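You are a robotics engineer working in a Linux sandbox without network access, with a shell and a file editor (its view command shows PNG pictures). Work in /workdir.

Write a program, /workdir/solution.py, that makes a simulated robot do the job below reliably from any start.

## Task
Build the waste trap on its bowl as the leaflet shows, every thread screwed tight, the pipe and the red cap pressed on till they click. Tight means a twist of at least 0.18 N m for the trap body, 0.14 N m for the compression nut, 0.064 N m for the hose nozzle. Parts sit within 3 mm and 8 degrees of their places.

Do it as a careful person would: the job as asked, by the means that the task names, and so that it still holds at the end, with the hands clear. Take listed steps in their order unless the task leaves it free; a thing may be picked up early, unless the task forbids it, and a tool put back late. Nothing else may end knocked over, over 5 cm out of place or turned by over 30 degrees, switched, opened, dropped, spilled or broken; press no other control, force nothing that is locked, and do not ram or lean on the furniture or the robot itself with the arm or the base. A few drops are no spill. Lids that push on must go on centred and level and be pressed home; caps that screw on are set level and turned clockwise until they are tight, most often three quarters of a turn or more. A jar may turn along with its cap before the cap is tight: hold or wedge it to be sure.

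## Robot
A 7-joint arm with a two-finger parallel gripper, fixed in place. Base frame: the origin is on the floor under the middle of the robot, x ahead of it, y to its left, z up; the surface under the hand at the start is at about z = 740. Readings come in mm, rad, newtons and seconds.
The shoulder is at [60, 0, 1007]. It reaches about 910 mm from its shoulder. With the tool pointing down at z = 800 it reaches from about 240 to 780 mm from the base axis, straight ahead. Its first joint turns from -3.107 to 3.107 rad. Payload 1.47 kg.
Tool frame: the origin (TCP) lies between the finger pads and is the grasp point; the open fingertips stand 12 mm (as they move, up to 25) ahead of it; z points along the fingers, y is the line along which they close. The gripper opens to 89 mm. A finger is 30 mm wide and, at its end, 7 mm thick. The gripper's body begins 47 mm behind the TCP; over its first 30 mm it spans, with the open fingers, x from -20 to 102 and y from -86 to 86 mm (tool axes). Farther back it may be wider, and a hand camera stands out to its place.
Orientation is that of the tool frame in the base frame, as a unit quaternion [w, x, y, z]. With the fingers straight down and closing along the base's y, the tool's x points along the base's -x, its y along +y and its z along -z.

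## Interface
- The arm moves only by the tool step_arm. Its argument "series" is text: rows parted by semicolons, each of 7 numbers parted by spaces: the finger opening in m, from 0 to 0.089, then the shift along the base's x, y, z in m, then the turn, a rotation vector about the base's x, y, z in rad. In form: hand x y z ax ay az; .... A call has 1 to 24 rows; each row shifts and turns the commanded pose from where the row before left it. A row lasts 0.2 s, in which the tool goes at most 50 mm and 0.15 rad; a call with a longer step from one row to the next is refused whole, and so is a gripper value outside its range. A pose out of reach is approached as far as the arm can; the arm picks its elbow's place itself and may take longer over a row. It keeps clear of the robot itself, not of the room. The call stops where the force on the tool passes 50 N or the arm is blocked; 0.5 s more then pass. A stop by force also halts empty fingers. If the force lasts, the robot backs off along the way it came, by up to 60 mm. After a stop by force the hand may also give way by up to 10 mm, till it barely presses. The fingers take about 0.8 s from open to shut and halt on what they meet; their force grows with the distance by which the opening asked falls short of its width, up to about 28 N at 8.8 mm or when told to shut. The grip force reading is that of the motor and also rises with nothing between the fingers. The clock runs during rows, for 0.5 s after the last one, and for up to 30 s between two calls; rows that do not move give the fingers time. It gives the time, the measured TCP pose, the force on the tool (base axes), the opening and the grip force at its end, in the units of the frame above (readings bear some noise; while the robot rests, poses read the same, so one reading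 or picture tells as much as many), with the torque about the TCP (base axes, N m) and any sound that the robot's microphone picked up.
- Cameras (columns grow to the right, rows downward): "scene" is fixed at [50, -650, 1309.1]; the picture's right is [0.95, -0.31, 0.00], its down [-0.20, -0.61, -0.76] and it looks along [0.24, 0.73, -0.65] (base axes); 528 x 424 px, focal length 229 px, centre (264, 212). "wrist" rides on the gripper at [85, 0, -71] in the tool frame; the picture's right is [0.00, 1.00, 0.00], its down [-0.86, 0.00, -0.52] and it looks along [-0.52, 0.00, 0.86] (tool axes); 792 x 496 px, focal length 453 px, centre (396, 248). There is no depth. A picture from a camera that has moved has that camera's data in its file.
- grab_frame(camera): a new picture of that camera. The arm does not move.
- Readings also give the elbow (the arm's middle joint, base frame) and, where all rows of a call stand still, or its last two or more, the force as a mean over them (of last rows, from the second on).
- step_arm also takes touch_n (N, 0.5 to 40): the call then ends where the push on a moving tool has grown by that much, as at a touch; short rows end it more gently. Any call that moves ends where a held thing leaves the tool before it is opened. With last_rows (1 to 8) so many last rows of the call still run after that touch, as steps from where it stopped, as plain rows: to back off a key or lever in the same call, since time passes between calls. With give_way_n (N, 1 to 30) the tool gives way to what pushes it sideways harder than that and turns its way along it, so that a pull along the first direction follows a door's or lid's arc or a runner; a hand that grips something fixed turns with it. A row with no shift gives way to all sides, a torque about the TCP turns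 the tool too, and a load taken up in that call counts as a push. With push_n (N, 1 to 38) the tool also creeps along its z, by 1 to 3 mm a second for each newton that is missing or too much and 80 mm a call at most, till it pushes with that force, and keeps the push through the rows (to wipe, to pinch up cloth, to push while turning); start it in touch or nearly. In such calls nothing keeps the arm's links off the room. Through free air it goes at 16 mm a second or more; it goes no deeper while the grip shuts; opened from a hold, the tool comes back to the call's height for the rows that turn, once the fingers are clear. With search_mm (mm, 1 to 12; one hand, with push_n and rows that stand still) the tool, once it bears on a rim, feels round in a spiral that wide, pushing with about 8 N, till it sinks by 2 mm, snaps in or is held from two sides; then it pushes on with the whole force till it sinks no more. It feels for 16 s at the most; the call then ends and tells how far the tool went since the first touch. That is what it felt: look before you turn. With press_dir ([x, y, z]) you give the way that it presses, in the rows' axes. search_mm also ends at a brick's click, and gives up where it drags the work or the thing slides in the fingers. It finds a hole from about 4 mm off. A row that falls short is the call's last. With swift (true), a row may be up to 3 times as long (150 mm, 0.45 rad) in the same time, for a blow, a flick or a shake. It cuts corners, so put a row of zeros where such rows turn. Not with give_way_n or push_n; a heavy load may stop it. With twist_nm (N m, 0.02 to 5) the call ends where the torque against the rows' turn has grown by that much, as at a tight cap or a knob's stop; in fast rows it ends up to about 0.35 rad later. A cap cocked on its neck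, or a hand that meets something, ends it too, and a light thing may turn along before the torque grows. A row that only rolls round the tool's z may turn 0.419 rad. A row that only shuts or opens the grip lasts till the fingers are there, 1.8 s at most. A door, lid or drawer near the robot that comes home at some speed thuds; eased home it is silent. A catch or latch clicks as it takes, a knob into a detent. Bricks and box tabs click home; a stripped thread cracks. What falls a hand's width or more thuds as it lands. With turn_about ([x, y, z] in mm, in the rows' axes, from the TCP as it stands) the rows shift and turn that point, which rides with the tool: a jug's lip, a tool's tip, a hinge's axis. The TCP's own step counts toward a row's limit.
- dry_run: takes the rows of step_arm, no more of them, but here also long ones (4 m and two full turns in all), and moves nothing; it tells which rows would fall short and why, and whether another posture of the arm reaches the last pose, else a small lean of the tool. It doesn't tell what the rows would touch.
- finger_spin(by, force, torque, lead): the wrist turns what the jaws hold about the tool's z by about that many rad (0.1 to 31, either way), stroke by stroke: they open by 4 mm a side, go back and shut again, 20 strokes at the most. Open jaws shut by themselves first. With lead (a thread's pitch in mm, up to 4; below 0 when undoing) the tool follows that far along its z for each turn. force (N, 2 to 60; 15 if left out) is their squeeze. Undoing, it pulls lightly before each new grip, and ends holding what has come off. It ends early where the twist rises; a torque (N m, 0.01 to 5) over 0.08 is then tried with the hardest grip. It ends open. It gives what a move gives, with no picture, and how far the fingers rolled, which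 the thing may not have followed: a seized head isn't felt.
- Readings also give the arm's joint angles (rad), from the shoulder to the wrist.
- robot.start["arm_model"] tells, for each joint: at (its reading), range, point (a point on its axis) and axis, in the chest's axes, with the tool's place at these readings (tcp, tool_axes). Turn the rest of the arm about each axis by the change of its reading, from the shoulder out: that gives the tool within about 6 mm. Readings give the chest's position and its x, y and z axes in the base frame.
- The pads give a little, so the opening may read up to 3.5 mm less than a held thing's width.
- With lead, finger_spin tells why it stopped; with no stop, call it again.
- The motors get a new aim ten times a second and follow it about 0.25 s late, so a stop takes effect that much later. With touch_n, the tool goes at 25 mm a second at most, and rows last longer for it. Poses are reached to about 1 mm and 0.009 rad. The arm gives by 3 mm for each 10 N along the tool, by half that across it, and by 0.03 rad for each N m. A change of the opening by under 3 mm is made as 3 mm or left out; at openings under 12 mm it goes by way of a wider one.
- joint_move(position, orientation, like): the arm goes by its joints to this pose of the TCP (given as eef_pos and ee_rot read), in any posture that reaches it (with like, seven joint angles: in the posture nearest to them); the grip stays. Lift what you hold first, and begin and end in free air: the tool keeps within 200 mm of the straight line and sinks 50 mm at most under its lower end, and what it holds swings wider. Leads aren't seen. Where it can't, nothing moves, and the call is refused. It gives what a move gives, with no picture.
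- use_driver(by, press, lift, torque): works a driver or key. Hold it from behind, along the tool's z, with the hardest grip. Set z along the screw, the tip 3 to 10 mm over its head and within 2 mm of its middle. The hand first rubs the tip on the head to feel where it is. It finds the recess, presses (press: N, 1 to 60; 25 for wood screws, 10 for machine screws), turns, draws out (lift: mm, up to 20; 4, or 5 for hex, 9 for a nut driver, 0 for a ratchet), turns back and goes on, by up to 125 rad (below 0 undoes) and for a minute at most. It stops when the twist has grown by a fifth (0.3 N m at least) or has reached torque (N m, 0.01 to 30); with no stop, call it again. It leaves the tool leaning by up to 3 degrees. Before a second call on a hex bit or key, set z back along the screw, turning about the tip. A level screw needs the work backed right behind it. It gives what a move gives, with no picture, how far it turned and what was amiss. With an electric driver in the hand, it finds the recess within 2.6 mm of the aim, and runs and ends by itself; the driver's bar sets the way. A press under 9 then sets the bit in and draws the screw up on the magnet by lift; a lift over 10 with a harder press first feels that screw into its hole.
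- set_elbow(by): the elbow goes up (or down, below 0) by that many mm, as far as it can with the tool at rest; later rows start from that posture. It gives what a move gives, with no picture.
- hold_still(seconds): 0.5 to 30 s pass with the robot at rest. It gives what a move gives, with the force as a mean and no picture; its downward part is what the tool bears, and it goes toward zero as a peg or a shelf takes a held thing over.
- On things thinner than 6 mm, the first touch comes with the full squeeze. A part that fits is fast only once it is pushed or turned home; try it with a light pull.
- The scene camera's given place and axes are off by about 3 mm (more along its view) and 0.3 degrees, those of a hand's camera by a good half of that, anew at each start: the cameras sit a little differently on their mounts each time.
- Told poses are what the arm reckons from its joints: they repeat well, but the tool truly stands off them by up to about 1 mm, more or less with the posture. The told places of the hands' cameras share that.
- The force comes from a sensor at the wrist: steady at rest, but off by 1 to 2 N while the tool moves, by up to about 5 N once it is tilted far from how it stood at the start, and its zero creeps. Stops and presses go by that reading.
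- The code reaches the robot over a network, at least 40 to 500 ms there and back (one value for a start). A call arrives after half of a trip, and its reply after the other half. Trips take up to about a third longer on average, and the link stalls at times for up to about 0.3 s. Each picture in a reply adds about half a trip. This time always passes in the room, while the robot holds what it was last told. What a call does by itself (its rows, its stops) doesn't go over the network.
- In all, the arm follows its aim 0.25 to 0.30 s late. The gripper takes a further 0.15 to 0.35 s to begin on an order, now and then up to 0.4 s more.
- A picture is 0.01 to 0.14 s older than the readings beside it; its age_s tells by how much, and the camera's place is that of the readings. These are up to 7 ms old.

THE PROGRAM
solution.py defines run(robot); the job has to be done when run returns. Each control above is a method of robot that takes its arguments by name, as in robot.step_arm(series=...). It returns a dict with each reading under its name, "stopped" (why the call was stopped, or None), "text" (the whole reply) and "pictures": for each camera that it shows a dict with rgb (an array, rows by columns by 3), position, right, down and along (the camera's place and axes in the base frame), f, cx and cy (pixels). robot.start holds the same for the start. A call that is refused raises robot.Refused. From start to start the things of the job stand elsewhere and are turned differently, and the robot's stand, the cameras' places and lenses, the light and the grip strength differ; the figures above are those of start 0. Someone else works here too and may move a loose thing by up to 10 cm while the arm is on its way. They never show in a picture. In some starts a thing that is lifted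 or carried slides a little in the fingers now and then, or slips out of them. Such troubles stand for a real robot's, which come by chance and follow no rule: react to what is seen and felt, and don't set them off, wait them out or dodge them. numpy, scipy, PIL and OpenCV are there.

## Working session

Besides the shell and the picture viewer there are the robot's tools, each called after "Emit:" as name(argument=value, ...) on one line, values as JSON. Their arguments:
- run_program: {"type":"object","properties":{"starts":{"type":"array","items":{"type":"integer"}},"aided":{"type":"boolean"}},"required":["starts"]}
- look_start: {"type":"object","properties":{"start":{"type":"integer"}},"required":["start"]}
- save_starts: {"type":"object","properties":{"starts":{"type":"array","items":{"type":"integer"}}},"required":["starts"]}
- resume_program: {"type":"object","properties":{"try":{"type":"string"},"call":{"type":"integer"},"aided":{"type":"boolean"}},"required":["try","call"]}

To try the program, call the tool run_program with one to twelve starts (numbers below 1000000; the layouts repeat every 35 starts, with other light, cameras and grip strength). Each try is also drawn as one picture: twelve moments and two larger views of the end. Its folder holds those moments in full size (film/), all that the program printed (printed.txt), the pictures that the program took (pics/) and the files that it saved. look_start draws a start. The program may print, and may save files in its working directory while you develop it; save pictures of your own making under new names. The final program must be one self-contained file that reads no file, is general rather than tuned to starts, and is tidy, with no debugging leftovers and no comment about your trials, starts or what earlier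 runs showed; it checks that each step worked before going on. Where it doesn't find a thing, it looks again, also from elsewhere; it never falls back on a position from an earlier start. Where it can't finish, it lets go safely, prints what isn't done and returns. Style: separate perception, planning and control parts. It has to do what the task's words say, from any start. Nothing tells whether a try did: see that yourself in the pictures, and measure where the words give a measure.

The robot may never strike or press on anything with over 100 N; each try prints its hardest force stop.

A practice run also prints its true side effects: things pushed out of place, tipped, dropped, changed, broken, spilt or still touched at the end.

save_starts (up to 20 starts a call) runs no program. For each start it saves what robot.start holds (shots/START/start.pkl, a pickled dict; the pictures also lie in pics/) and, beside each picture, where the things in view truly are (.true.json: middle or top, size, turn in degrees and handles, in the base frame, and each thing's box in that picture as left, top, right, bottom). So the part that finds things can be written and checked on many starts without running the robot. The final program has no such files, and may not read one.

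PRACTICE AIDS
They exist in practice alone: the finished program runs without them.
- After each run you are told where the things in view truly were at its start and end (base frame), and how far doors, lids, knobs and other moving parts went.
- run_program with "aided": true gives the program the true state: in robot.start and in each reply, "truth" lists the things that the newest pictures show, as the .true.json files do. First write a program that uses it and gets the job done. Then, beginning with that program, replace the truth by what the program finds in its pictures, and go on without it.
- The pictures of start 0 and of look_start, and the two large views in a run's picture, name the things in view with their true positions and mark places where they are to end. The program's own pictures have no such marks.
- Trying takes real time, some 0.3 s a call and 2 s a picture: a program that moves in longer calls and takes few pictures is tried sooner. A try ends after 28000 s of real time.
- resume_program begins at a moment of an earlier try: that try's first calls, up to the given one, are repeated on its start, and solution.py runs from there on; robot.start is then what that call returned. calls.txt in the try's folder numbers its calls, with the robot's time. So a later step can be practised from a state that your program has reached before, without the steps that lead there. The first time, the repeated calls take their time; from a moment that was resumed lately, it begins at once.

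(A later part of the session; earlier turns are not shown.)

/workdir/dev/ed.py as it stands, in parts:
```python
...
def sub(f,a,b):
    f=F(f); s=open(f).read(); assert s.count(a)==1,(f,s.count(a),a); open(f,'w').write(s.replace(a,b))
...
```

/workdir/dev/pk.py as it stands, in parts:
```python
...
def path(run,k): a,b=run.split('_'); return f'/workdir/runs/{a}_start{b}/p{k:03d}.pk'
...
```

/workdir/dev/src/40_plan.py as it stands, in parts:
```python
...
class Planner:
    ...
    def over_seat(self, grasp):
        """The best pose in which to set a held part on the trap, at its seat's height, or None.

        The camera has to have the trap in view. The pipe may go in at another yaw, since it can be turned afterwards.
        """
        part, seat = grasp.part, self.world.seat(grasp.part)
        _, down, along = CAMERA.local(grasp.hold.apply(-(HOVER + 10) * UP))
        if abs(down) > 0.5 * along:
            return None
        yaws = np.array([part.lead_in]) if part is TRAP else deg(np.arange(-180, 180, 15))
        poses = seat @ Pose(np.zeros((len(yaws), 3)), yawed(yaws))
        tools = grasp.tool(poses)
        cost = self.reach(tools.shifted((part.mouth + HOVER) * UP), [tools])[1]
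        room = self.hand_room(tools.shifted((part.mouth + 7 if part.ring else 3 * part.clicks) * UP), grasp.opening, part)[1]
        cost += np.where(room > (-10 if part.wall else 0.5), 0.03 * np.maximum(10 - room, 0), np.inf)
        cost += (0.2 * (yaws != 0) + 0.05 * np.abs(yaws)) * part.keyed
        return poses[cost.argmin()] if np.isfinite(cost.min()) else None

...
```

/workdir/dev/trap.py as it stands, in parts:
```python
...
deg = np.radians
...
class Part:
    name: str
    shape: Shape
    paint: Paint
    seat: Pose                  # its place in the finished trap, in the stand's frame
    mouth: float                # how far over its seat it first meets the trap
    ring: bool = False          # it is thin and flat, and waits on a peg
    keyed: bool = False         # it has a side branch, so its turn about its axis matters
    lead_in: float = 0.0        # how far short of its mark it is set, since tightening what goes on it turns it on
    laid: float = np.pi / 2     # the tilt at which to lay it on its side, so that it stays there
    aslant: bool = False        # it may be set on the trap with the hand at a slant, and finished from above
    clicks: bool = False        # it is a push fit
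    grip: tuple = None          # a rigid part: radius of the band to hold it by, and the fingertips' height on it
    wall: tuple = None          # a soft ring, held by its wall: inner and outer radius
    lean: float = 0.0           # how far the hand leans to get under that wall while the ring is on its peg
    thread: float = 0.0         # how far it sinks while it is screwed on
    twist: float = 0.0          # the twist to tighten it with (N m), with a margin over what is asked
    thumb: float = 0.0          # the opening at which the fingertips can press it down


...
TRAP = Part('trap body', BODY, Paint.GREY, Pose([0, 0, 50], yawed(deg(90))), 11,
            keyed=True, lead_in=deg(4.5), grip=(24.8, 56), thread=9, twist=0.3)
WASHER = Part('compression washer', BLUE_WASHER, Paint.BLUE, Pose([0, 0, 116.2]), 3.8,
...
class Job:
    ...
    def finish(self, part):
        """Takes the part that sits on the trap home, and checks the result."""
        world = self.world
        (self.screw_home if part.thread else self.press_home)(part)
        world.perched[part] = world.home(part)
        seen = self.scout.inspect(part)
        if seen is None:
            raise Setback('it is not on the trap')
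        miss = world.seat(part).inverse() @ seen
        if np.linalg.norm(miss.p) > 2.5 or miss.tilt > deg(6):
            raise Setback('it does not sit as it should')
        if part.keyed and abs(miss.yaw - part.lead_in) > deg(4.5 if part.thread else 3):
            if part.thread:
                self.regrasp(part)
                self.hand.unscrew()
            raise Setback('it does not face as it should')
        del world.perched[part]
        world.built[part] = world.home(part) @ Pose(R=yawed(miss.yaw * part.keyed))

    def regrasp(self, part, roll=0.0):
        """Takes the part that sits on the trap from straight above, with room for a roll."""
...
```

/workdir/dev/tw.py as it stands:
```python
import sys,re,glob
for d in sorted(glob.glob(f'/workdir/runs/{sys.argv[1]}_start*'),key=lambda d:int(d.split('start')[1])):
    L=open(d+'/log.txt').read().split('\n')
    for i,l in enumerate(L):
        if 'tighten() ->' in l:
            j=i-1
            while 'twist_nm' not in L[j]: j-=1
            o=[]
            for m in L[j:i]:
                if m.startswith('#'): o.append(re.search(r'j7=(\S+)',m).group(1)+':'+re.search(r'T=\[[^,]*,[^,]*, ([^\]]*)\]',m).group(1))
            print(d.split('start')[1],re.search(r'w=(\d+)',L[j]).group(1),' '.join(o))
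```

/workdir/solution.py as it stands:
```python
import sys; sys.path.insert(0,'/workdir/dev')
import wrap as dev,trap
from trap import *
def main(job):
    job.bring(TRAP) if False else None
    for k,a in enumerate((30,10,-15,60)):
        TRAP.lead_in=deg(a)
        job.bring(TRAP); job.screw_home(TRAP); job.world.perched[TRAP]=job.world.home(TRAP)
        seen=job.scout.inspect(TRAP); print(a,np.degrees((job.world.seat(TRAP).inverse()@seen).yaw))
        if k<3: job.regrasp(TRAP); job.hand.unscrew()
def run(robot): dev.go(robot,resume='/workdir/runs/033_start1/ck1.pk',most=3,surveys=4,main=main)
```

```bash
cd /workdir; cat dev/wrap.py dev/sol_dev.py dev/sum.py dev/yw.py dev/ed.py dev/build.py dev/smoke.py; python3 dev/yw.py 033
```

```text
"""dev wrapper: logging, picture saving, checkpoints"""
import sys, os, pickle, time, functools, traceback, importlib.util
os.environ.setdefault('OMP_NUM_THREADS','1'); os.environ.setdefault('OPENBLAS_NUM_THREADS','1')
import numpy as np, cv2
cv2.setNumThreads(1)
import trap
from trap import *
np.set_printoptions(precision=1,suppress=True,linewidth=200)
LOG=open('log.txt' if 'start' in os.getcwd() else os.devnull,'a'); S=dict(n=0,pic=0,t=0,depth=0,truth={},fresh={})
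TN={'red cap':'blanking cap'}
def say(*a): print(*a,file=LOG,flush=True)
def fmt(x):
    if isinstance(x,Pose):
        if x.p.ndim>1: return f'poses{len(x)}'
        return f'<{x.p} t{np.degrees(x.tilt):.1f} y{np.degrees(x.yaw):.1f}>'
    if isinstance(x,Part): return x.name
    if isinstance(x,Grasp): return f'G(w{x.width:.0f}/{x.opening:.0f} {fmt(x.hold)})'
    if isinstance(x,Transfer): return f'T({fmt(x.grasp)} rest {fmt(x.rest)})'
    if isinstance(x,Picture): return f'pic{x.k}'
    if isinstance(x,Sighting): return f'S({fmt(x.pose)} o{x.outline:.2f} s{x.sharpness:.2f} m{x.merit:.2f})'
    if isinstance(x,(list,tuple)): return '['+' '.join(fmt(y) for y in x[:4])+(' ..' if len(x)>4 else '')+']'
    if isinstance(x,(float,np.floating)): return f'{x:.3g}'
    if isinstance(x,(np.ndarray,int,str,bool,np.bool_,type(None))): return str(x)
    return ''
def tr(name):
    t=S['truth'].get(TN.get(name,name))
    return f"true@{S['pic']-S['fresh'][t['name']]}:{t['centre']} t{t['tilt']} y{t['yaw']} z{t['foot_top_z']}" if t else ''
def traced(owner,name,before=False):
    f=getattr(owner,name)
    @functools.wraps(f)
    def g(*a,**k):
        args=' '.join(fmt(x) for x in a).strip(); pad='  '*S['depth']; c=time.process_time()
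        if before: say(f"== {pad}{name}({args}) #{S['n']} t={S['t']:.0f}")
        S['depth']+=1
        try: r=f(*a,**k)
        except Setback as e: say(f'== {pad}{name} SETBACK {e}'); raise
        finally: S['depth']-=1
        part=next((x for x in a if isinstance(x,Part)),None); extra=tr(part.name) if part and name in TRUE else ''
        P=r.pose if isinstance(r,Sighting) else r
        if extra and isinstance(P,Pose) and name in('search','recheck','read_on_trap'): extra=f'mid{P.apply(part.shape.middle)} '+extra
        if name=='track_stand' or name=='read_stand': extra=fmt(a[0].stand)+tr('trap bowl stand')
        c=time.process_time()-c
        if name in ('carry','close_on','touch_down','press','tighten','read_hold','track_stand','read_on_trap','transfer'): args=''
        if not before or r is not None: say(f"== {pad}{name}{'' if before else '('+args+')'} -> {fmt(r)} {extra}"+(f' cpu{c:.0f}' if c>3 and not before else ''))
        return r
    setattr(owner,name,g)
TRUE=('search','recheck','read_on_trap','read_hold')
SKIP=('t','eef_pos','ee_rot','force','mean force','wrist_torque','grip_width','finger_force','joint angles','elbow','chest position','chest axes',"joints allow a turn about the tool's z of")
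def install():
    call=Arm.call
    def logged(self,control,**k):
        r=call(self,control,**k); S['n']+=1; S['t']=r.get('t',S['t'])
        for t in r.get('truth') or []: S['truth'][t['name']]=t; S['fresh'][t['name']]=S['pic']+(control=='grab_frame')
        if control!='grab_frame':
            extra=[l[:70] for l in r['text'].split('\n') if l.split(':')[0] not in SKIP]
            rows=k.get('series',''); opt={a:b for a,b in k.items() if a not in('series','position','orientation','like')}
            say(f"#{S['n']} {control[:5]}{rows.count(';')+1 if rows else ''} {opt or ''} p={self.pose.p} tl={np.degrees(angle_between(self.pose.axis,-UP)):.1f} j7={self.q[6]:.2f} F={self.force} T={r['wrist_torque']} w={self.width}/{self.opening:.0f} ff={r['finger_force']}",extra or '')
        if 'heard' in r['text']: say('== HEARD',[l for l in r['text'].split('\n') if 'heard' in l],f"#{S['n']}")
        return r
    Arm.call=logged
    init=Picture.__init__
    def pic(self,frame,lens,tool,opening,*a):
        init(self,frame,lens,tool,opening,*a); S['pic']+=1; self.k=S['pic']
        pickle.dump(dict({a:b for a,b in frame.items() if a!='rgb'},png=cv2.imencode('.jpg',frame['rgb'],[1,97,cv2.IMWRITE_JPEG_SAMPLING_FACTOR,cv2.IMWRITE_JPEG_SAMPLING_FACTOR_444])[1],tool=(tool.p,tool.R),w=opening,n=S['n'],
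            truth=dict(S['truth']),fresh=dict(S['fresh']),state=state(S['job'])),open(f'p{self.k:03d}.pk','wb'))
    Picture.__init__=pic
    for o,names,before in BEFORE:
        for n in names.split():
            if hasattr(o,n): traced(o,n,before)
    fit=Job.fit
    def fit2(self,part):
        if part in self.world.built: return True
        if S.get('stop')==part.name: return False
        pickle.dump((S['n'],S['pic'],state(self)),open(f"ck{PARTS.index(part)}.pk",'wb')); say(f"== ======== {part.name} call {S['n']} cpu {time.process_time():.0f}")
        return fit(self,part)
    Job.fit=fit2
    rec=Job.recover
    def rec2(self,*a):
        S['setbacks']=S.get('setbacks',0)+1
        if S['setbacks']>S['most']: raise Abort
        return rec(self,*a)
    Job.recover=rec2
    sv=Scout.survey
    def sv2(self):
        if self.surveys>=S['surveys']: raise Abort
        return sv(self)
    Scout.survey=sv2
class Abort(Exception): pass
BEFORE=[(Job,'pick put_down hover set_on regrasp press_home screw_home recover',True),(Scout,'survey find_loose find_stand inspect',True),(Hand,'screw unscrew',True),(Job,'thumb',False),
        (Hand,'carry close_on press touch_down tighten',False),(Planner,'transfer',False),(World,'read_layout read_stand track_stand recheck read_on_trap',False),(trap,'search read_hold',False)]
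def state(job):
    w=job.world; nm={id(v):k for k,v in vars(trap).items() if isinstance(v,Shape)}; P=lambda p: None if p is None else (p.p,p.R); g=job.hand.grasp
    return dict(mount=P(w.lens.mount),cast=w.lens.cast,offsets=list(w.lens.offsets),outline=w.outline,boards=[(nm[id(a)],P(b)) for a,b in w.boards],leaflet=[P(b) for a,b in w.leaflet],stand=P(w.stand),
        built={p.name:P(v) for p,v in w.built.items()},loose={p.name:P(v) for p,v in w.loose.items()},left={p.name:P(v) for p,v in w.left.items()},perched={p.name:P(v) for p,v in w.perched.items()},grasp=g and (g.part.name,P(g.hold),g.width,g.opening))
def restore(w,d):
    by={p.name:p for p in PARTS}; P=lambda p: None if p is None else Pose(*p)
    w.lens.mount,w.lens.cast,w.lens.offsets,w.outline=P(d['mount']),d['cast'],list(d['offsets']),d['outline']
    w.boards=[(getattr(trap,n),P(p)) for n,p in d['boards']]; w.leaflet=[(LEAFLET,P(p)) for p in d['leaflet']]; w.stand=P(d['stand'])
    w.built={by[n]:P(p) for n,p in d['built'].items()}; w.loose={by[n]:P(p) for n,p in d['loose'].items()}
    w.perched={by[n]:P(p) for n,p in d.get('perched',{}).items()}
    w.left={by[n]:P(p) for n,p in d.get('left',{}).items()}
    return d['grasp'] and Grasp(by[d['grasp'][0]],P(d['grasp'][1]),*d['grasp'][2:])
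def go(robot,resume=None,stop=None,most=1,surveys=2,main=None):
    install(); S.update(stop=stop,most=most,surveys=surveys)
    if 'arm_model' not in robot.start or 'eef_pos' not in robot.start:
        base=pickle.load(open('/workdir/shots/8/start.pkl','rb'))
        if 'eef_pos' not in robot.start: robot.start=dict(robot.hold_still(seconds=0.5))
        robot.start={**robot.start,'arm_model':base['arm_model']}
    job=S['job']=Job(robot)
    if resume:
        S['n'],S['pic'],d=pickle.load(open(resume,'rb')); job.hand.grasp=restore(job.world,d)
    try: main(job) if main else job.run()
    except Abort: say('== ABORT'); print('ABORT')
    except Exception: say('== CRASH',traceback.format_exc()); print('CRASH')
    say(f"== END t={S['t']:.0f} cpu={time.process_time():.0f}")
import sys; sys.path.insert(0,'/workdir/dev')
import wrap
def run(robot): wrap.go(robot,most=6,surveys=4)
"""per-start summary of a run: setbacks, contacts, measurements"""
import sys,glob,re
for d in sorted(glob.glob(f'/workdir/runs/{sys.argv[1]}_start*'),key=lambda d:int(d.split('start')[1])):
    L=open(d+'/log.txt').read().split('\n'); o=[]; part=''; n=0; last=''
    for l in L:
        m=re.match(r'#(\d+)',l)
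        if m:
            n=m.group(1)
            if 'leant' in l or 'stops so far' in l and 'force' in l.split('stopped')[-1] and 'changed by' not in l: o.append(f'!{n}')
        if '========' in l: part=l.split('========')[1].split(' call')[0].split(); o.append('|'+(part[0][:4] if part[-1]=='washer' else part[-1][:4]))
        elif 'SETBACK' in l:
            t=l.split('SETBACK ')[1]
            if (t,n)!=last: o.append(f'[{n}:{t[:22]}]')
            last=(t,n)
        elif 'touch_down() ->' in l and len(sys.argv)>2: v=l.split('-> ')[1].strip(); o.append('t'+(v if v=='None' else f'{float(v):.0f}'))
        elif 'tighten() ->' in l: o.append('T'+l.split('-> ')[1].strip()[1:4])
        elif 'press() ->' in l and float(l.split('-> ')[1])>9: o.append(f"P{float(l.split('-> ')[1]):.0f}")
        elif 'HEARD' in l: o.append('*'+l.split('heard: ')[1][:5].strip("',"))
        elif ' put_down(' in l: o.append('put')
        elif ' regrasp(' in l: o.append('rg')
        elif ' find_stand(' in l: o.append('STAND')
        elif ' survey(' in l: o.append('sv')
        elif 'hover()' in l: o.append('h')
        elif 'carry() -> False' in l: o.append('HIGH')
        elif 'CRASH' in l or 'ABORT' in l or '== END' in l: o.append(l[3:22])
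    print(d.split('start')[1],' '.join(o).replace(' h ',' ',0))
import pickle,glob,sys
for dd in sorted(glob.glob(f'/workdir/runs/{sys.argv[1]}_start*'),key=lambda d:int(d.split('start')[1])):
    o=[];last=None
    for f in sorted(glob.glob(dd+'/p*.pk')):
        r=pickle.load(open(f,'rb')); d=r['truth']; n=len(r['state']['built'])
        if n!=last and last is not None and n>=2 and 'trap body' in pd:
            s=pd['trap bowl stand']['yaw']; o.append(f"{n}: s{s:.0f} b{(pd['trap body']['yaw']-s+180)%360-180:.0f}"+(f" p{(pd['inlet pipe']['yaw']-s+180)%360-180:.0f}" if n>4 else ''))
        last=n; pd=d
    print(dd.split('start')[1],' | '.join(o))
D='/workdir/dev/src/'
import glob
def F(k): return k if '/' in k else glob.glob(D+k+'_*.py')[0]
def sub(f,a,b):
    f=F(f); s=open(f).read(); assert s.count(a)==1,(f,s.count(a),a); open(f,'w').write(s.replace(a,b))
def between(f,a,b,new):
    f=F(f); s=open(f).read(); i=s.index(a); j=s.index(b,i) if b else len(s); open(f,'w').write(s[:i]+new+s[j:])
import glob,sys
src=''.join(open(f).read() for f in sorted(glob.glob('/workdir/dev/src/*.py')))
open('/workdir/dev/trap.py','w').write(src)
if len(sys.argv)>1: open('/workdir/solution.py','w').write(src)
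"""runs solution.py against a stub that replays nothing: only catches start-up errors"""
import os,sys,pickle,runpy,shutil,traceback
os.makedirs('/tmp/smoke_start8',exist_ok=True); os.chdir('/tmp/smoke_start8')
for f in os.listdir('.'): os.remove(f)
class Done(BaseException): pass
class R:
    class Refused(Exception): pass
    start=pickle.load(open('/workdir/shots/8/start.pkl','rb')); n=0
    def __getattr__(self,name):
        def f(**k):
            R.n+=1
            if R.n>4: raise Done
            return dict(R.start,stopped=None,text='')
        return f
try: runpy.run_path('/workdir/solution.py')['run'](R())
except Done: print('smoke ok')
if os.path.exists('log.txt'): print(open('log.txt').read()[-600:])
0 2: s-100 b4 | 3: s-100 b4 | 4: s-100 b-1 | 5: s-100 b-1 p2 | 6: s-100 b-1 p2 | 7: s-100 b-1 p2
1 2: s-149 b-2 | 3: s-149 b-2 | 4: s-149 b-4 | 5: s-149 b-4 p-1 | 6: s-149 b-5 p-2 | 7: s-149 b-5 p-2
2 2: s18 b1 | 3: s18 b1 | 4: s18 b-2 | 5: s18 b-2 p-4 | 6: s18 b-2 p-4 | 7: s18 b-2 p-4
3 2: s138 b2 | 3: s138 b2 | 4: s138 b-3 | 5: s138 b-3 p-1 | 6: s138 b-2 p0 | 7: s138 b-2 p0
4 2: s-122 b-13 | 3: s-122 b-13 | 4: s-122 b-16 | 5: s-122 b-17 p1 | 6: s-122 b-17 p1 | 7: s-122 b-17 p1
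5 2: s-168 b1 | 3: s-168 b1 | 4: s-171 b-5 | 5: s-171 b-5 p1 | 6: s-171 b-5 p1 | 7: s-171 b-5 p1
6 2: s-9 b2 | 3: s-9 b2 | 4: s-9 b-4 | 5: s-9 b-4 p2 | 6: s-9 b-3 p2 | 7: s-9 b-3 p2
7 2: s-149 b2 | 3: s-149 b2 | 4: s-149 b0 | 5: s-149 b0 p-2 | 6: s-149 b-1 p-3 | 7: s-149 b-1 p-3
9 
10 2: s-67 b2 | 3: s-67 b2 | 4: s-67 b-1 | 5: s-67 b-1 p0 | 6: s-67 b-1 p-1 | 7: s-67 b-1 p0
```

```bash
cd /workdir; grep -n "class Planner" -A22 dev/src/40_plan.py; python3 - <<'E'
import sys; sys.path.insert(0,'dev')
from ed import *
sub('15',"lead_in: float = 0.0        # how far short of its mark it is set, since tightening what goes on it turns it on","lead_in: float = 0.0        # how far short of its mark it should come tight, since tightening what goes on it turns it on")
sub('15',"lead_in=deg(4.5)","lead_in=deg(4)")
sub('40',"np.array([part.lead_in]) if","np.array([part.lead_in + self.overrun]) if")
sub('60',"""            if part.thread:
                self.regrasp(part)
""","""            if part.thread:
                self.planner.overrun -= np.clip(miss.yaw - part.lead_in, -deg(6), deg(6)) / 2
                self.regrasp(part)
""")
E
```

```text
146:class Planner:
147-    """Chooses views, routes, grasps and resting places that the arm can reach without touching anything."""
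148-
149-    def __init__(self, chain, world):
150-        self.chain, self.world = chain, world
151-        self.failed = []        # tool poses from which a grip went wrong
152-
153-    def outward(self, point):
154-        return heading(bearing(point - self.chain.shoulder))
155-
156-    # ---- reach and clearance
157-
158-    def reach(self, tools, then=()):
159-        """Postures for tool poses and what each costs; infinite where they, or the poses that follow, fail."""
160-        q, reached = self.chain.solve(tools)
161-        points = self.chain.forward(q)[1]
162-        room = self.arm_room(q)
163-        for later in then:
164-            later_q, later_reached = self.chain.solve(later, q, rounds=12)
165-            reached, room = reached & later_reached, np.minimum(room, self.arm_room(later_q))
166-        for failed in self.failed:
167-            reached &= (np.linalg.norm(tools.p - failed.p, axis=1) > 70) | (np.einsum('nij,ij->n', tools.R, failed.R) < 2.85)
168-        strain = 0.02 * q[:, 6] ** 2 + 0.1 * q[:, 4] ** 2 + 0.5 * np.maximum(0.3 - np.abs(q[:, 5]), 0)
```

```bash
cd /workdir; python3 - <<'E'
import sys; sys.path.insert(0,'dev')
from ed import *
sub('40',"""        self.failed = []        # tool poses from which a grip went wrong
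""","""        self.failed = []        # tool poses from which a grip went wrong
        self.overrun = deg(3)   # how far past the yaw at which it was set on the trap body comes tight
""")
E
python3 dev/build.py; cp dev/sol_dev.py solution.py; python3 dev/smoke.py
```

```text
smoke ok
== ======== sealing ring call 0 cpu 0
== find_loose(sealing ring) #0 t=0
#1 step_1  p=[ 409.   343.5 1078.5] tl=0.0 j7=-2.36 F=[0. 0. 0.] T=[0.0, 0.0, 0.0] w=88.7/89 ff=0.1 ['']
==   survey() #1 t=0
#2 joint  p=[ 409.   343.5 1078.5] tl=0.0 j7=-2.36 F=[0. 0. 0.] T=[0.0, 0.0, 0.0] w=88.7/89 ff=0.1 ['']
#3 step_1  p=[ 409.   343.5 1078.5] tl=0.0 j7=-2.36 F=[0. 0. 0.] T=[0.0, 0.0, 0.0] w=88.7/89 ff=0.1 ['']
```

Emit:
run_program(starts=[8,9,11,12,13,14,15,16,17,28], aided=true)

```text
start 8: the program ran to its end; ended at 944 s after 516 calls; force stops 0; side effects: none; picture: runs/037_start8/film.png
truly, at the start (base frame, mm): trap bowl stand middle [358.0, 354.0, 770.0], turned 7.0 degrees; sealing ring middle [162.0, 489.0, 768.0], turned -41.0 degrees; compression washer middle [87.0, 555.0, 769.0], turned -41.0 degrees; flat washer middle [520.0, 72.0, 768.0], turned -49.0 degrees; trap body middle [298.0, 614.0, 787.0], turned 60.0 degrees; compression nut middle [121.0, 666.0, 761.0], turned -167.0 degrees; inlet pipe middle [587.0, 200.0, 797.0], turned -49.0 degrees; hose nozzle middle [609.0, 84.0, 769.0], turned -46.0 degrees; blanking cap middle [553.0, 325.0, 758.0], turned -112.0 degrees; trap leaflet middle [567.0, 585.0, 873.0], turned -49.0 degrees; inlet parts board middle [533.0, 164.0, 759.0], turned -49.0 degrees
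truly, at the end (base frame, mm): trap bowl stand middle [357.0, 354.0, 770.0], turned 7.0 degrees; flat washer middle [358.0, 355.0, 912.0], turned -11.0 degrees; trap body middle [355.0, 367.0, 825.0], turned 10.0 degrees; compression nut middle [357.0, 354.0, 858.0], turned 164.0 degrees; inlet pipe middle [333.0, 352.0, 875.0], turned 5.0 degrees; hose nozzle middle [292.0, 349.0, 908.0], turned 5.0 degrees; blanking cap middle [292.0, 349.0, 921.0], turned -26.0 degrees; trap leaflet middle [567.0, 585.0, 873.0], turned -49.0 degrees; inlet parts board middle [533.0, 164.0, 759.0], turned -49.0 degrees; trap parts board middle [171.0, 575.0, 754.0], turned -41.0 degrees
The trap is built.

start 9: the program ran to its end; ended at 1070 s after 633 calls; force stops 0; side effects: none; picture: runs/037_start9/film.png
truly, at the start (base frame, mm): trap bowl stand middle [280.0, 333.0, 770.0], turned 144.0 degrees; sealing ring middle [132.0, 474.0, 768.0], turned -54.0 degrees; compression washer middle [73.0, 555.0, 769.0], turned -54.0 degrees; flat washer middle [552.0, 110.0, 768.0], turned -48.0 degrees; trap body middle [180.0, 573.0, 787.0], turned -133.0 degrees; compression nut middle [100.0, 661.0, 760.0], turned -174.0 degrees; inlet pipe middle [663.0, 138.0, 764.0], turned -42.0 degrees; hose nozzle middle [584.0, 36.0, 757.0], turned -86.0 degrees; blanking cap middle [597.0, 306.0, 758.0], turned 135.0 degrees; inlet parts board middle [564.0, 202.0, 759.0], turned -48.0 degrees
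truly, at the end (base frame, mm): trap bowl stand middle [280.0, 331.0, 770.0], turned 144.0 degrees; flat washer middle [280.0, 331.0, 912.0], turned -6.0 degrees; trap body middle [273.0, 321.0, 825.0], turned 146.0 degrees; compression nut middle [280.0, 331.0, 858.0], turned 116.0 degrees; inlet pipe middle [300.0, 316.0, 875.0], turned 142.0 degrees; hose nozzle middle [332.0, 291.0, 908.0], turned -63.0 degrees; blanking cap middle [332.0, 291.0, 921.0], turned 113.0 degrees; trap parts board middle [159.0, 556.0, 754.0], turned -54.0 degrees; inlet parts board middle [564.0, 202.0, 759.0], turned -48.0 degrees
truly, parts that move: worktop joint sample thumb wheel turns from 0 (shut) to 1080 (open) degrees: 0 at the start, 0 to 0 on the way, 0 at the end
inlet pipe: it has left the fingers
inlet pipe: it did not click
The trap is built.

start 11: the program ran to its end; ended at 1143 s after 651 calls; force stops 0; side effects: none; picture: runs/037_start11/film.png
truly, at the start (base frame, mm): trap bowl stand middle [385.0, 378.0, 770.0], turned 94.0 degrees; sealing ring middle [174.0, 524.0, 768.0], turned -56.0 degrees; compression washer middle [118.0, 607.0, 769.0], turned -56.0 degrees; flat washer middle [634.0, 113.0, 768.0], turned -37.0 degrees; trap body middle [17.0, 704.0, 767.0], turned 32.0 degrees; compression nut middle [192.0, 650.0, 761.0], turned 109.0 degrees; inlet pipe middle [673.0, 252.0, 797.0], turned -36.0 degrees; hose nozzle middle [618.0, 197.0, 769.0], turned 46.0 degrees; blanking cap middle [543.0, 243.0, 758.0], turned 21.0 degrees; trap parts board middle [204.0, 605.0, 754.0], turned -56.0 degrees
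truly, at the end (base frame, mm): trap bowl stand middle [385.0, 378.0, 770.0], turned 94.0 degrees; flat washer middle [386.0, 377.0, 912.0], turned 8.0 degrees; trap body middle [373.0, 375.0, 825.0], turned 101.0 degrees; compression nut middle [385.0, 378.0, 858.0], turned 83.0 degrees; inlet pipe middle [388.0, 353.0, 875.0], turned 97.0 degrees; hose nozzle middle [393.0, 312.0, 908.0], turned 123.0 degrees; blanking cap middle [393.0, 312.0, 921.0], turned -1.0 degrees; trap leaflet middle [580.0, 651.0, 873.0], turned -48.0 degrees; inlet parts board middle [627.0, 205.0, 759.0], turned -37.0 degrees; trap parts board middle [204.0, 605.0, 754.0], turned -56.0 degrees
sealing ring: it is not on the trap
The trap is built.

start 12: the program ran to its end; ended at 1063 s after 552 calls; force stops 0; side effects: none; picture: runs/037_start12/film.png
truly, at the start (base frame, mm): trap bowl stand middle [254.0, 420.0, 770.0], turned 170.0 degrees; sealing ring middle [36.0, 578.0, 768.0], turned -59.0 degrees; compression washer middle [-14.0, 664.0, 769.0], turned -59.0 degrees; flat washer middle [544.0, 102.0, 768.0], turned -41.0 degrees; trap body middle [218.0, 630.0, 787.0], turned 39.0 degrees; compression nut middle [114.0, 630.0, 761.0], turned 102.0 degrees; inlet pipe middle [594.0, 237.0, 797.0], turned -41.0 degrees; hose nozzle middle [527.0, 184.0, 769.0], turned 75.0 degrees; blanking cap middle [497.0, 309.0, 758.0], turned -144.0 degrees; trap parts board middle [71.0, 657.0, 754.0], turned -59.0 degrees
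truly, at the end (base frame, mm): trap bowl stand middle [254.0, 420.0, 770.0], turned 170.0 degrees; flat washer middle [254.0, 420.0, 912.0], turned 11.0 degrees; trap body middle [251.0, 407.0, 825.0], turned 169.0 degrees; compression nut middle [254.0, 420.0, 858.0], turned 82.0 degrees; inlet pipe middle [278.0, 415.0, 875.0], turned 170.0 degrees; hose nozzle middle [319.0, 408.0, 908.0], turned 56.0 degrees; blanking cap middle [319.0, 408.0, 921.0], turned -63.0 degrees; trap leaflet middle [550.0, 602.0, 873.0], turned -44.0 degrees; trap parts board middle [72.0, 657.0, 754.0], turned -59.0 degrees
The trap is built.

start 13: the program ran to its end; ended at 1098 s after 604 calls; force stops 0; side effects: none; picture: runs/037_start13/film.png
truly, at the start (base frame, mm): trap bowl stand middle [339.0, 419.0, 770.0], turned 37.0 degrees; flat washer middle [489.0, 154.0, 768.0], turned -50.0 degrees; trap body middle [180.0, 606.0, 787.0], turned -175.0 degrees; compression nut middle [109.0, 766.0, 761.0], turned -17.0 degrees; inlet pipe middle [670.0, 253.0, 765.0], turned -83.0 degrees; hose nozzle middle [479.0, 251.0, 769.0], turned 53.0 degrees; blanking cap middle [388.0, 174.0, 758.0], turned 57.0 degrees; trap parts board middle [98.0, 650.0, 754.0], turned -62.0 degrees
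truly, at the end (base frame, mm): trap bowl stand middle [339.0, 419.0, 770.0], turned 37.0 degrees; flat washer middle [339.0, 420.0, 912.0], turned -16.0 degrees; trap body middle [331.0, 429.0, 825.0], turned 39.0 degrees; compression nut middle [339.0, 419.0, 858.0], turned -48.0 degrees; inlet pipe middle [319.0, 405.0, 875.0], turned 36.0 degrees; hose nozzle middle [285.0, 381.0, 908.0], turned 72.0 degrees; blanking cap middle [285.0, 381.0, 921.0], turned 28.0 degrees; trap leaflet middle [532.0, 635.0, 873.0], turned -46.0 degrees; inlet parts board middle [504.0, 245.0, 759.0], turned -50.0 degrees; trap parts board middle [98.0, 650.0, 754.0], turned -62.0 degrees
truly, parts that move: worktop joint sample thumb wheel turns from 0 (shut) to 1080 (open) degrees: 0 at the start, 0 to 0 on the way, 0 at the end
inlet pipe: it is no longer where it was
The trap is built.

start 14: the program ran to its end; ended at 935 s after 514 calls; force stops 1, the hardest at 50 N; side effects: none; picture: runs/037_start14/film.png
truly, at the start (base frame, mm): trap bowl stand middle [301.0, 327.0, 770.0], turned -49.0 degrees; sealing ring middle [97.0, 448.0, 768.0], turned -47.0 degrees; compression washer middle [29.0, 522.0, 769.0], turned -47.0 degrees; flat washer middle [484.0, 37.0, 768.0], turned -50.0 degrees; trap body middle [260.0, 550.0, 787.0], turned -63.0 degrees; compression nut middle [98.0, 666.0, 761.0], turned 159.0 degrees; inlet pipe middle [554.0, 163.0, 797.0], turned -50.0 degrees; hose nozzle middle [484.0, 140.0, 769.0], turned -63.0 degrees; blanking cap middle [489.0, 242.0, 758.0], turned -71.0 degrees; trap parts board middle [115.0, 533.0, 754.0], turned -47.0 degrees; trap leaflet middle [470.0, 602.0, 873.0], turned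 -48.0 degrees; inlet parts board middle [499.0, 128.0, 759.0], turned -50.0 degrees
truly, at the end (base frame, mm): trap bowl stand middle [301.0, 327.0, 770.0], turned -49.0 degrees; sealing ring middle [301.0, 327.0, 788.0], turned -74.0 degrees; flat washer middle [301.0, 326.0, 912.0], turned 9.0 degrees; trap body middle [310.0, 335.0, 825.0], turned -47.0 degrees; compression nut middle [301.0, 327.0, 858.0], turned 114.0 degrees; inlet pipe middle [284.0, 345.0, 875.0], turned -49.0 degrees; hose nozzle middle [257.0, 377.0, 908.0], turned 49.0 degrees; blanking cap middle [257.0, 377.0, 921.0], turned -118.0 degrees; inlet parts board middle [499.0, 128.0, 759.0], turned -50.0 degrees; trap leaflet middle [470.0, 602.0, 873.0], turned -48.0 degrees; trap parts board middle [115.0, 533.0, 754.0], turned -48.0 degrees
The trap is built.

start 15: the program ran to its end; ended at 938 s after 536 calls; force stops 0; side effects: none; picture: runs/037_start15/film.png
truly, at the start (base frame, mm): trap bowl stand middle [391.0, 447.0, 770.0], turned 61.0 degrees; sealing ring middle [223.0, 586.0, 768.0], turned -24.0 degrees; compression washer middle [132.0, 627.0, 769.0], turned -24.0 degrees; flat washer middle [620.0, 163.0, 768.0], turned -45.0 degrees; trap body middle [308.0, 703.0, 787.0], turned 14.0 degrees; compression nut middle [53.0, 639.0, 758.0], turned -161.0 degrees; inlet pipe middle [588.0, 242.0, 774.0], turned -87.0 degrees; hose nozzle middle [703.0, 169.0, 769.0], turned 74.0 degrees; blanking cap middle [535.0, 203.0, 758.0], turned 70.0 degrees; trap parts board middle [206.0, 670.0, 754.0], turned -24.0 degrees
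truly, at the end (base frame, mm): trap bowl stand middle [390.0, 447.0, 770.0], turned 61.0 degrees; flat washer middle [390.0, 447.0, 912.0], turned 9.0 degrees; trap body middle [379.0, 452.0, 825.0], turned 63.0 degrees; compression nut middle [390.0, 447.0, 858.0], turned 112.0 degrees; inlet pipe middle [378.0, 425.0, 875.0], turned 60.0 degrees; hose nozzle middle [357.0, 390.0, 908.0], turned 118.0 degrees; blanking cap middle [357.0, 390.0, 921.0], turned 23.0 degrees; trap parts board middle [206.0, 670.0, 754.0], turned -24.0 degrees; trap leaflet middle [626.0, 662.0, 873.0], turned -44.0 degrees; inlet parts board middle [628.0, 255.0, 759.0], turned -45.0 degrees
The trap is built.

start 16: the program ran to its end; ended at 1235 s after 664 calls; force stops 0; side effects: none; picture: runs/037_start16/film.png
truly, at the start (base frame, mm): trap bowl stand middle [315.0, 396.0, 770.0], turned 156.0 degrees; flat washer middle [575.0, 174.0, 768.0], turned -41.0 degrees; trap body middle [347.0, 674.0, 784.0], turned 18.0 degrees; compression nut middle [137.0, 811.0, 758.0], turned 4.0 degrees; inlet pipe middle [625.0, 310.0, 797.0], turned -41.0 degrees; hose nozzle middle [682.0, 214.0, 769.0], turned 41.0 degrees; blanking cap middle [478.0, 300.0, 758.0], turned 80.0 degrees; inlet parts board middle [577.0, 267.0, 759.0], turned -41.0 degrees
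truly, at the end (base frame, mm): trap bowl stand middle [315.0, 396.0, 770.0], turned 156.0 degrees; flat washer middle [315.0, 396.0, 912.0], turned -5.0 degrees; trap body middle [310.0, 384.0, 825.0], turned 156.0 degrees; compression nut middle [315.0, 396.0, 858.0], turned 48.0 degrees; inlet pipe middle [337.0, 385.0, 875.0], turned 154.0 degrees; hose nozzle middle [374.0, 367.0, 908.0], turned 18.0 degrees; blanking cap middle [374.0, 367.0, 921.0], turned 150.0 degrees; inlet parts board middle [577.0, 267.0, 759.0], turned -41.0 degrees; trap parts board middle [168.0, 653.0, 754.0], turned -41.0 degrees; trap leaflet middle [562.0, 675.0, 873.0], turned -45.0 degrees
sealing ring: it has left the fingers
compression washer: it has left the fingers
red cap: it has left the fingers
The trap is built.

start 17: the program ran to its end; ended at 954 s after 501 calls; force stops 0; side effects: none; picture: runs/037_start17/film.png
truly, at the start (base frame, mm): trap bowl stand middle [505.0, 113.0, 770.0], turned -96.0 degrees; sealing ring middle [433.0, 343.0, 768.0], turned -77.0 degrees; compression washer middle [412.0, 440.0, 769.0], turned -77.0 degrees; flat washer middle [435.0, -255.0, 768.0], turned -88.0 degrees; trap body middle [561.0, 390.0, 787.0], turned 95.0 degrees; compression nut middle [339.0, 428.0, 760.0], turned -76.0 degrees; inlet pipe middle [568.0, -199.0, 797.0], turned -88.0 degrees; hose nozzle middle [535.0, -302.0, 769.0], turned -67.0 degrees; blanking cap middle [375.0, -266.0, 758.0], turned 169.0 degrees; inlet parts board middle [504.0, -193.0, 759.0], turned -88.0 degrees
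truly, at the end (base frame, mm): trap bowl stand middle [505.0, 113.0, 770.0], turned -96.0 degrees; flat washer middle [505.0, 113.0, 912.0], turned -45.0 degrees; trap body middle [518.0, 112.0, 825.0], turned -92.0 degrees; compression nut middle [505.0, 113.0, 858.0], turned -73.0 degrees; inlet pipe middle [507.0, 137.0, 875.0], turned -96.0 degrees; hose nozzle middle [512.0, 178.0, 908.0], turned 40.0 degrees; blanking cap middle [512.0, 178.0, 921.0], turned 150.0 degrees; trap leaflet middle [773.0, 159.0, 873.0], turned -91.0 degrees; trap parts board middle [491.0, 406.0, 754.0], turned -77.0 degrees; inlet parts board middle [504.0, -193.0, 759.0], turned -88.0 degrees
The trap is built.

start 28: the program ran to its end; ended at 304 s after 175 calls; force stops 0; side effects: none; picture: runs/037_start28/film.png
truly, at the start (base frame, mm): trap bowl stand middle [430.0, 470.0, 770.0], turned 154.0 degrees; sealing ring middle [246.0, 567.0, 768.0], turned -38.0 degrees; compression washer middle [167.0, 628.0, 769.0], turned -38.0 degrees; flat washer middle [617.0, 133.0, 768.0], turned -42.0 degrees; trap body middle [392.0, 799.0, 767.0], turned -42.0 degrees; compression nut middle [185.0, 512.0, 758.0], turned 28.0 degrees; inlet pipe middle [774.0, 177.0, 763.0], turned 67.0 degrees; hose nozzle middle [653.0, 277.0, 769.0], turned -175.0 degrees; blanking cap middle [594.0, 424.0, 746.0], turned -7.0 degrees
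truly, at the end (base frame, mm): trap bowl stand middle [430.0, 470.0, 770.0], turned 154.0 degrees; compression washer middle [167.0, 628.0, 769.0], turned -38.0 degrees; flat washer middle [617.0, 133.0, 768.0], turned -42.0 degrees; trap body middle [392.0, 799.0, 767.0], turned -42.0 degrees; compression nut middle [185.0, 512.0, 758.0], turned 28.0 degrees; inlet pipe middle [774.0, 177.0, 763.0], turned 67.0 degrees; hose nozzle middle [653.0, 277.0, 769.0], turned -175.0 degrees; blanking cap middle [594.0, 424.0, 746.0], turned -7.0 degrees; trap parts board middle [250.0, 653.0, 754.0], turned -38.0 degrees; trap leaflet middle [648.0, 661.0, 873.0], turned -43.0 degrees
trap body: there is no way to grip it
trap body: there is no way to grip it
trap body: there is no way to grip it
trap body: there is no way to grip it
trap body: there is no way to grip it
trap body: there is no way to grip it
trap body: there is no way to grip it
ABORT
```

```bash
cd /workdir; python3 dev/sum.py 037; python3 dev/yw.py 037; python3 dev/tw.py 037 | cut -c1-260
```

```text
8 |ring sv h P13 |body h T.47 |comp h P12 |nut h T.24 |pipe h *snap P20 |nozz h T.12 |cap h *snap P10 |flat h P13 END t=944 cpu=117
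9 |ring sv h P13 |body h T.42 |comp h P12 |nut put h T.03 T.41 |pipe h [344:it has left the finger] h rg P13 [413:it did not click] *snap P25 |nozz h T.12 |cap h *snap P22 |flat h P12 END t=1070 cpu=132
11 |ring sv h h P12 |body put put h T.35 |comp h P12 |nut h T.24 |pipe h *snap P26 |nozz h T.12 |cap h *snap P25 |flat h P12 END t=1143 cpu=140
12 |ring sv h P13 |body h T.44 |comp h P12 |nut h T.27 |pipe h rg *snap P14 |nozz h T.11 |cap h *snap P27 |flat h P13 END t=1063 cpu=118
13 |ring sv h P12 |body h T.51 |comp h P14 |nut put h T.32 |pipe [332:it is no longer where ] put h *snap P14 |nozz h T.13 |cap h *snap P12 |flat h P14 END t=1098 cpu=139
14 |ring sv h P13 |body h T.37 |comp h P14 |nut h T.04 T.24 |pipe h *snap P15 |nozz h T.11 |cap h *snap P10 |flat h !503 END t=935 cpu=112
15 |ring sv h P12 |body put h T.37 |comp h P12 |nut h T.28 |pipe h *snap P12 |nozz h T.11 |cap h *snap P22 |flat h P13 END t=938 cpu=125
16 |ring sv h [57:it has left the finger] h P13 |body put h T.47 |comp h *thud [238:it has left the finger] h P12 |nut put h T.22 |pipe h rg *snap P29 |nozz h T.11 |cap h *thud [554:it has left the finger] h *snap P19 |flat h P13 END t=1234 cpu=137
17 |ring sv h P13 |body h T.36 |comp h P13 |nut h T.24 |pipe h *snap P22 |nozz h T.12 |cap h *snap P16 |flat h P13 END t=954 cpu=114
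28 |ring sv h P13 |body ABORT END t=304 cpu=120
8 2: s7 b5 | 3: s7 b5 | 4: s7 b3 | 5: s7 b3 p-2 | 6: s7 b3 p-2 | 7: s7 b3 p-2
9 2: s144 b6 | 3: s144 b6 | 4: s144 b2 | 5: s144 b3 p-2 | 6: s144 b2 p-2 | 7: s144 b2 p-2
11 2: s94 b6 | 3: s94 b6 | 4: s94 b4 | 5: s94 b4 p0 | 6: s94 b4 p0 | 7: s94 b4 p0
12 2: s170 b2 | 3: s170 b2 | 4: s170 b0 | 5: s170 b0 p0 | 6: s170 b-1 p0 | 7: s170 b-1 p0
13 2: s37 b5 | 3: s37 b5 | 4: s37 b2 | 5: s37 b2 p-1 | 6: s37 b2 p-2 | 7: s37 b2 p-1
14 2: s-49 b6 | 3: s-49 b6 | 4: s-49 b3 | 5: s-49 b3 p1 | 6: s-49 b3 p1 | 7: s-49 b3 p1
15 2: s61 b4 | 3: s61 b4 | 4: s61 b2 | 5: s61 b3 p-1 | 6: s61 b2 p-1 | 7: s61 b2 p-1
16 2: s156 b5 | 3: s156 b6 | 4: s156 b0 | 5: s156 b0 p-2 | 6: s156 b0 p-2 | 7: s156 b0 p-2
17 2: s-96 b7 | 3: s-96 b7 | 4: s-96 b4 | 5: s-96 b4 p0 | 6: s-96 b4 p0 | 7: s-96 b4 p0
28 
8 49 2.00:0.02 2.01:0.31 2.01:-0.03 2.02:0.17 2.04:0.73 2.05:0.21
8 55 1.31:-0.04 1.32:0.21 1.34:0.25 1.34:0.2 1.36:0.24 1.36:0.2 1.38:0.26 1.38:0.22
8 28 1.91:0.0 1.93:0.1 1.94:0.11 1.97:0.12 1.99:0.1 2.01:0.13 2.01:0.12
9 49 2.43:-0.04 2.44:0.22 2.46:0.45 2.46:0.39
9 56 1.32:-0.09 1.33:0.13 1.36:0.13 1.38:0.16 1.40:0.16 1.42:0.03 1.44:0.03 1.46:0.03 1.48:0.02 1.50:0.03 1.52:0.02 1.55:0.02 1.57:0.03 1.59:0.03 1.61:0.01 1.63:0.03 1.65:0.03
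9 56 1.68:-0.02 1.69:0.03 1.70:0.44 1.71:0.38
9 28 -2.80:-0.08 -2.79:0.1 -2.76:0.1 -2.75:0.11 -2.72:0.12 -2.70:0.12
11 49 -2.71:-0.04 -2.69:0.25 -2.68:0.41 -2.67:0.29
11 55 1.64:-0.05 1.64:0.24 1.65:0.19 1.67:0.06 1.68:0.27 1.69:0.21
11 28 0.40:-0.05 0.41:0.11 0.43:0.12 0.45:0.12 0.47:0.12 0.49:0.12
12 49 -1.01:-0.04 -1.00:0.11 -0.98:0.18 -0.96:0.24 -0.94:0.33 -0.94:0.26 -0.93:0.55 -0.92:0.34
12 55 1.23:-0.16 1.24:0.07 1.26:0.03 1.28:0.02 1.30:0.03 1.32:0.03 1.33:0.19 1.36:0.17 1.38:0.21 1.40:0.21 1.42:0.22 1.44:0.22 1.47:0.02 1.48:0.17 1.50:0.25 1.50:0.18 1.52:0.22 1.54:0.32 1.54:0.23
12 27 2.20:-0.08 2.22:0.08 2.24:0.08 2.26:0.08 2.28:0.08 2.30:0.09 2.32:0.1 2.34:0.1 2.37:0.11 2.39:0.12 2.40:0.11
13 50 -1.89:-0.03 -1.88:0.09 -1.86:0.26 -1.84:0.57 -1.84:0.46
13 56 1.67:-0.06 1.68:0.24 1.68:0.2 1.70:0.35 1.70:0.29
13 28 1.52:0.02 1.53:0.12 1.55:0.1 1.57:0.12 1.59:0.13 1.59:0.13
14 49 0.79:0.05 0.80:0.29 0.82:0.41 0.82:0.18 0.83:0.57 0.84:0.18
14 56 1.31:-0.1 1.32:0.19 1.34:0.24 1.35:0.19 1.36:0.24 1.36:0.22 1.39:0.03 1.41:0.05 1.44:0.05 1.45:0.03 1.47:0.05 1.49:0.05 1.51:0.04 1.53:0.05 1.56:0.04 1.58:0.03 1.59:0.05 1.62:0.04 1.64:0.04
14 56 1.67:0.05 1.69:0.24 1.69:0.24
14 27 0.28:-0.03 0.29:0.09 0.32:0.09 0.34:0.1 0.36:0.1 0.38:0.1 0.40:0.11 0.42:0.12
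15 49 0.75:0.09 0.75:0.58 0.76:0.16
15 55 2.07:-0.12 2.08:0.22 2.10:0.3 2.10:0.27
15 28 1.34:-0.04 1.36:0.1 1.38:0.11 1.40:0.11 1.42:0.11 1.44:0.11
16 50 2.33:-0.15 2.34:0.0 2.36:-0.1 2.38:0.32 2.38:-0.04 2.39:0.48 2.40:-0.05 2.41:0.53 2.42:0.42
16 55 1.21:-0.1 1.23:0.14 1.24:0.16 1.26:0.15 1.29:0.17 1.31:0.18 1.33:0.02 1.35:0.02 1.37:0.03 1.39:0.2 1.41:0.22 1.43:0.22 1.45:0.22 1.47:0.25 1.47:0.17
16 27 2.26:-0.11 2.27:0.09 2.29:0.09 2.31:0.1 2.33:0.1 2.35:0.11 2.38:0.11 2.39:0.1
17 49 -1.39:-0.08 -1.38:0.12 -1.37:0.41 -1.36:0.31
17 56 1.44:-0.08 1.45:0.19 1.47:0.26 1.47:0.22
17 28 0.39:-0.05 0.41:0.09 0.42:0.1 0.45:0.09 0.46:0.11 0.49:0.11 0.51:0.12 0.53:0.12 0.55:0.12
```

```bash
cd /workdir; cat dev/v.sh; W=220 dev/v.sh 037_14 '= flat washer' 'END' 1 | tail -42
```

```text
#!/bin/bash
# v.sh run_start from-pattern to-pattern [all]
f=/workdir/runs/${1%_*}_start${1#*_}/log.txt
awk -v a="$2" -v b="$3" '!on&&$0~a{on=1;print;next} on{print; if($0~b) exit}' $f | { [ -n "$4" ] && cat || grep '^=='; } | sed -E "s/; the commanded pose (is now the measured one|now lies on.*)//; s/the force on the tool changed by as much as was ask[a-z]*/touch/; s/^== +/= /; s/ +/ /g; s/\[ /[/g; s/compression //g; s/T=\[[^]]*\] //; s/\{'touch_n': ([0-9.]*)\}/tn\1/; s/stopped in row/row/" | cut -c1-${W:-200}
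= hover() #484 t=876
#485 step_24 tn8 p=[301.3 327.3 964.6] tl=0.5 j7=-0.15 F=[-0.2 -0.9 0.9] w=45.6/40 ff=13.5 
= carry() -> True 
#486 step_1 p=[301.3 327.2 964.6] tl=0.5 j7=-0.15 F=[-0.3 -0.8 0.8] w=45.6/40 ff=13.8 
= read_hold() -> <[-0. 0. 21.8] t179.4 y0.3> true@0:[300.0, 327.0, 944.0] t1 y8.0 z[941.0, 946.0]
= track_stand() -> True <[301.1 327.2 740.7] t0.0 y-48.8>true@0:[301.0, 327.0, 770.0] t0 y-49.0 z[740.0, 801.0]
= hover -> <[301.1 327.2 910.7] t0.0 y57.4> 
#488 step_6 tn3.5 p=[301.5 327.3 947.3] tl=0.5 j7=-0.15 F=[-0.3 -0.8 0.6] w=45.6/40 ff=14.0 
#489 step_12 tn1.5 p=[301.9 327.4 943.6] tl=0.5 j7=-0.14 F=[-0.3 -0.5 1. ] w=45.6/40 ff=13.6 ['row 6: touch']
= touch_down() -> 1.06 
#490 step_1 p=[301.9 327.4 943.6] tl=0.5 j7=-0.14 F=[-0.1 -0.5 0.8] w=60.1/60 ff=0.0 
#491 step_3 p=[301.4 327. 955.9] tl=0.4 j7=-0.15 F=[-0.5 -0.5 0.4] w=60.1/60 ff=0.1 
#492 step_1 p=[301.3 327.4 968.2] tl=0.5 j7=-0.15 F=[-0.3 -0.7 0.6] w=60.1/60 ff=0.2 
= press_home(flat washer) #492 t=908
#493 step_1 p=[301.2 327.5 968.7] tl=0.5 j7=-0.16 F=[-0.1 -0.6 0.5] w=18.3/19 ff=0.0 
#494 joint p=[301.1 327.5 969.8] tl=0.2 j7=-0.11 F=[-0.3 -0.5 0.5] w=18.3/19 ff=0.0 
#495 step_1 p=[301. 327.5 970. ] tl=0.3 j7=-0.11 F=[-0.2 -0.6 0.6] w=18.3/19 ff=0.0 
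= track_stand() -> True <[301.1 327. 740.9] t0.0 y-48.8>true@0:[301.0, 327.0, 770.0] t0 y-49.0 z[740.0, 801.0]
#497 step_9 tn4 p=[300.8 326.8 945. ] tl=0.3 j7=-0.12 F=[-0.4 -0.4 0.4] w=18.3/19 ff=0.1 
#498 step_12 tn2 p=[301.3 327.2 939. ] tl=0.3 j7=-0.12 F=[-0.5 -0.9 1.2] w=18.3/19 ff=0.1 ['row 10: touch']
= touch_down() -> -1.06 
#499 step_2 p=[301.4 327.4 939.1] tl=0.3 j7=-0.12 F=[-0.2 -0.5 0.9] w=18.9/19 ff=0.1 
#500 step_1 p=[301.5 327.5 939. ] tl=0.3 j7=-0.12 F=[-0.7 -1.2 3.9] w=18.9/19 ff=0.0 
#501 step_1 p=[301.3 327.4 938.9] tl=0.5 j7=-0.12 F=[1.3 0.2 6.3] w=18.9/19 ff=0.0 
#502 step_1 p=[301.4 327.3 938.9] tl=0.5 j7=-0.12 F=[0. 1.8 9.1] w=18.9/19 ff=0.0 
#503 step_1 p=[301.4 327.8 939.3] tl=0.3 j7=-0.12 F=[-0.2 -0.2 0.5] w=18.3/19 ff=0.0 ['stops so far: 1, the hardest at 50 N', 'row 1: the force on the tool passed its limit at 50 N (the ']
#504 step_1 p=[301.4 327.5 939. ] tl=0.3 j7=-0.12 F=[-0.2 -0.7 0.2] w=18.3/19 ff=0.1 ['stops so far: 1, the hardest at 50 N']
= press() -> 8.24 
#505 step_4 p=[301.6 327.4 951.5] tl=0.3 j7=-0.12 F=[-0.1 -0.6 0.3] w=18.3/19 ff=0.0 ['stops so far: 1, the hardest at 50 N']
#506 step_1 p=[301.2 327.2 969.7] tl=0.5 j7=-0.12 F=[-0.1 -0.7 0.6] w=18.3/19 ff=0.0 ['stops so far: 1, the hardest at 50 N']
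= thumb(flat washer 12 [0.8 -0.5 0. ]) -> [8.24 -1.06] 
= inspect(flat washer) #506 t=925
#507 step_1 p=[301.5 327.6 968.9] tl=0.5 j7=-0.12 F=[-0.3 -0.7 0.5] w=88.7/89 ff=0.1 ['stops so far: 1, the hardest at 50 N']
#508 joint p=[302.5 328.3 1032.3] tl=1.0 j7=-0.01 F=[0.1 -0.6 0.1] w=88.7/89 ff=0.2 ['stops so far: 1, the hardest at 50 N']
#509 step_1 p=[302.5 328.3 1032. ] tl=1.1 j7=-0.01 F=[-0.3 -0.5 0.3] w=88.7/89 ff=0.1 ['stops so far: 1, the hardest at 50 N']
#511 joint p=[313.7 294. 1026.9] tl=16.2 j7=0.89 F=[-0.2 -0.8 0.5] w=88.7/89 ff=0.1 ['stops so far: 1, the hardest at 50 N']
#512 step_1 p=[313.7 294.1 1027. ] tl=16.2 j7=0.89 F=[-0.1 -0.6 0.3] w=88.7/89 ff=0.0 ['stops so far: 1, the hardest at 50 N']
= track_stand() -> True <[301.2 326.9 740. ] t0.0 y-50.1>true@0:[301.0, 327.0, 770.0] t0 y-49.0 z[740.0, 801.0]
= read_on_trap() -> S(<[301.9 326.4 909.4] t0.9 y-48.8> o0.69 s0.77 m0.97) mid[301.9 326.4 911.4] true@0:[301.0, 326.0, 912.0] t0 y9.0 z[910.0, 913.0]
= inspect -> <[301.9 326.4 909.4] t0.9 y-48.8> 
#514 joint p=[313.7 293.9 1034.3] tl=16.2 j7=0.90 F=[-0.2 -0.7 0.3] w=88.7/89 ff=0.0 ['stops so far: 1, the hardest at 50 N']
= END t=935 cpu=112
```

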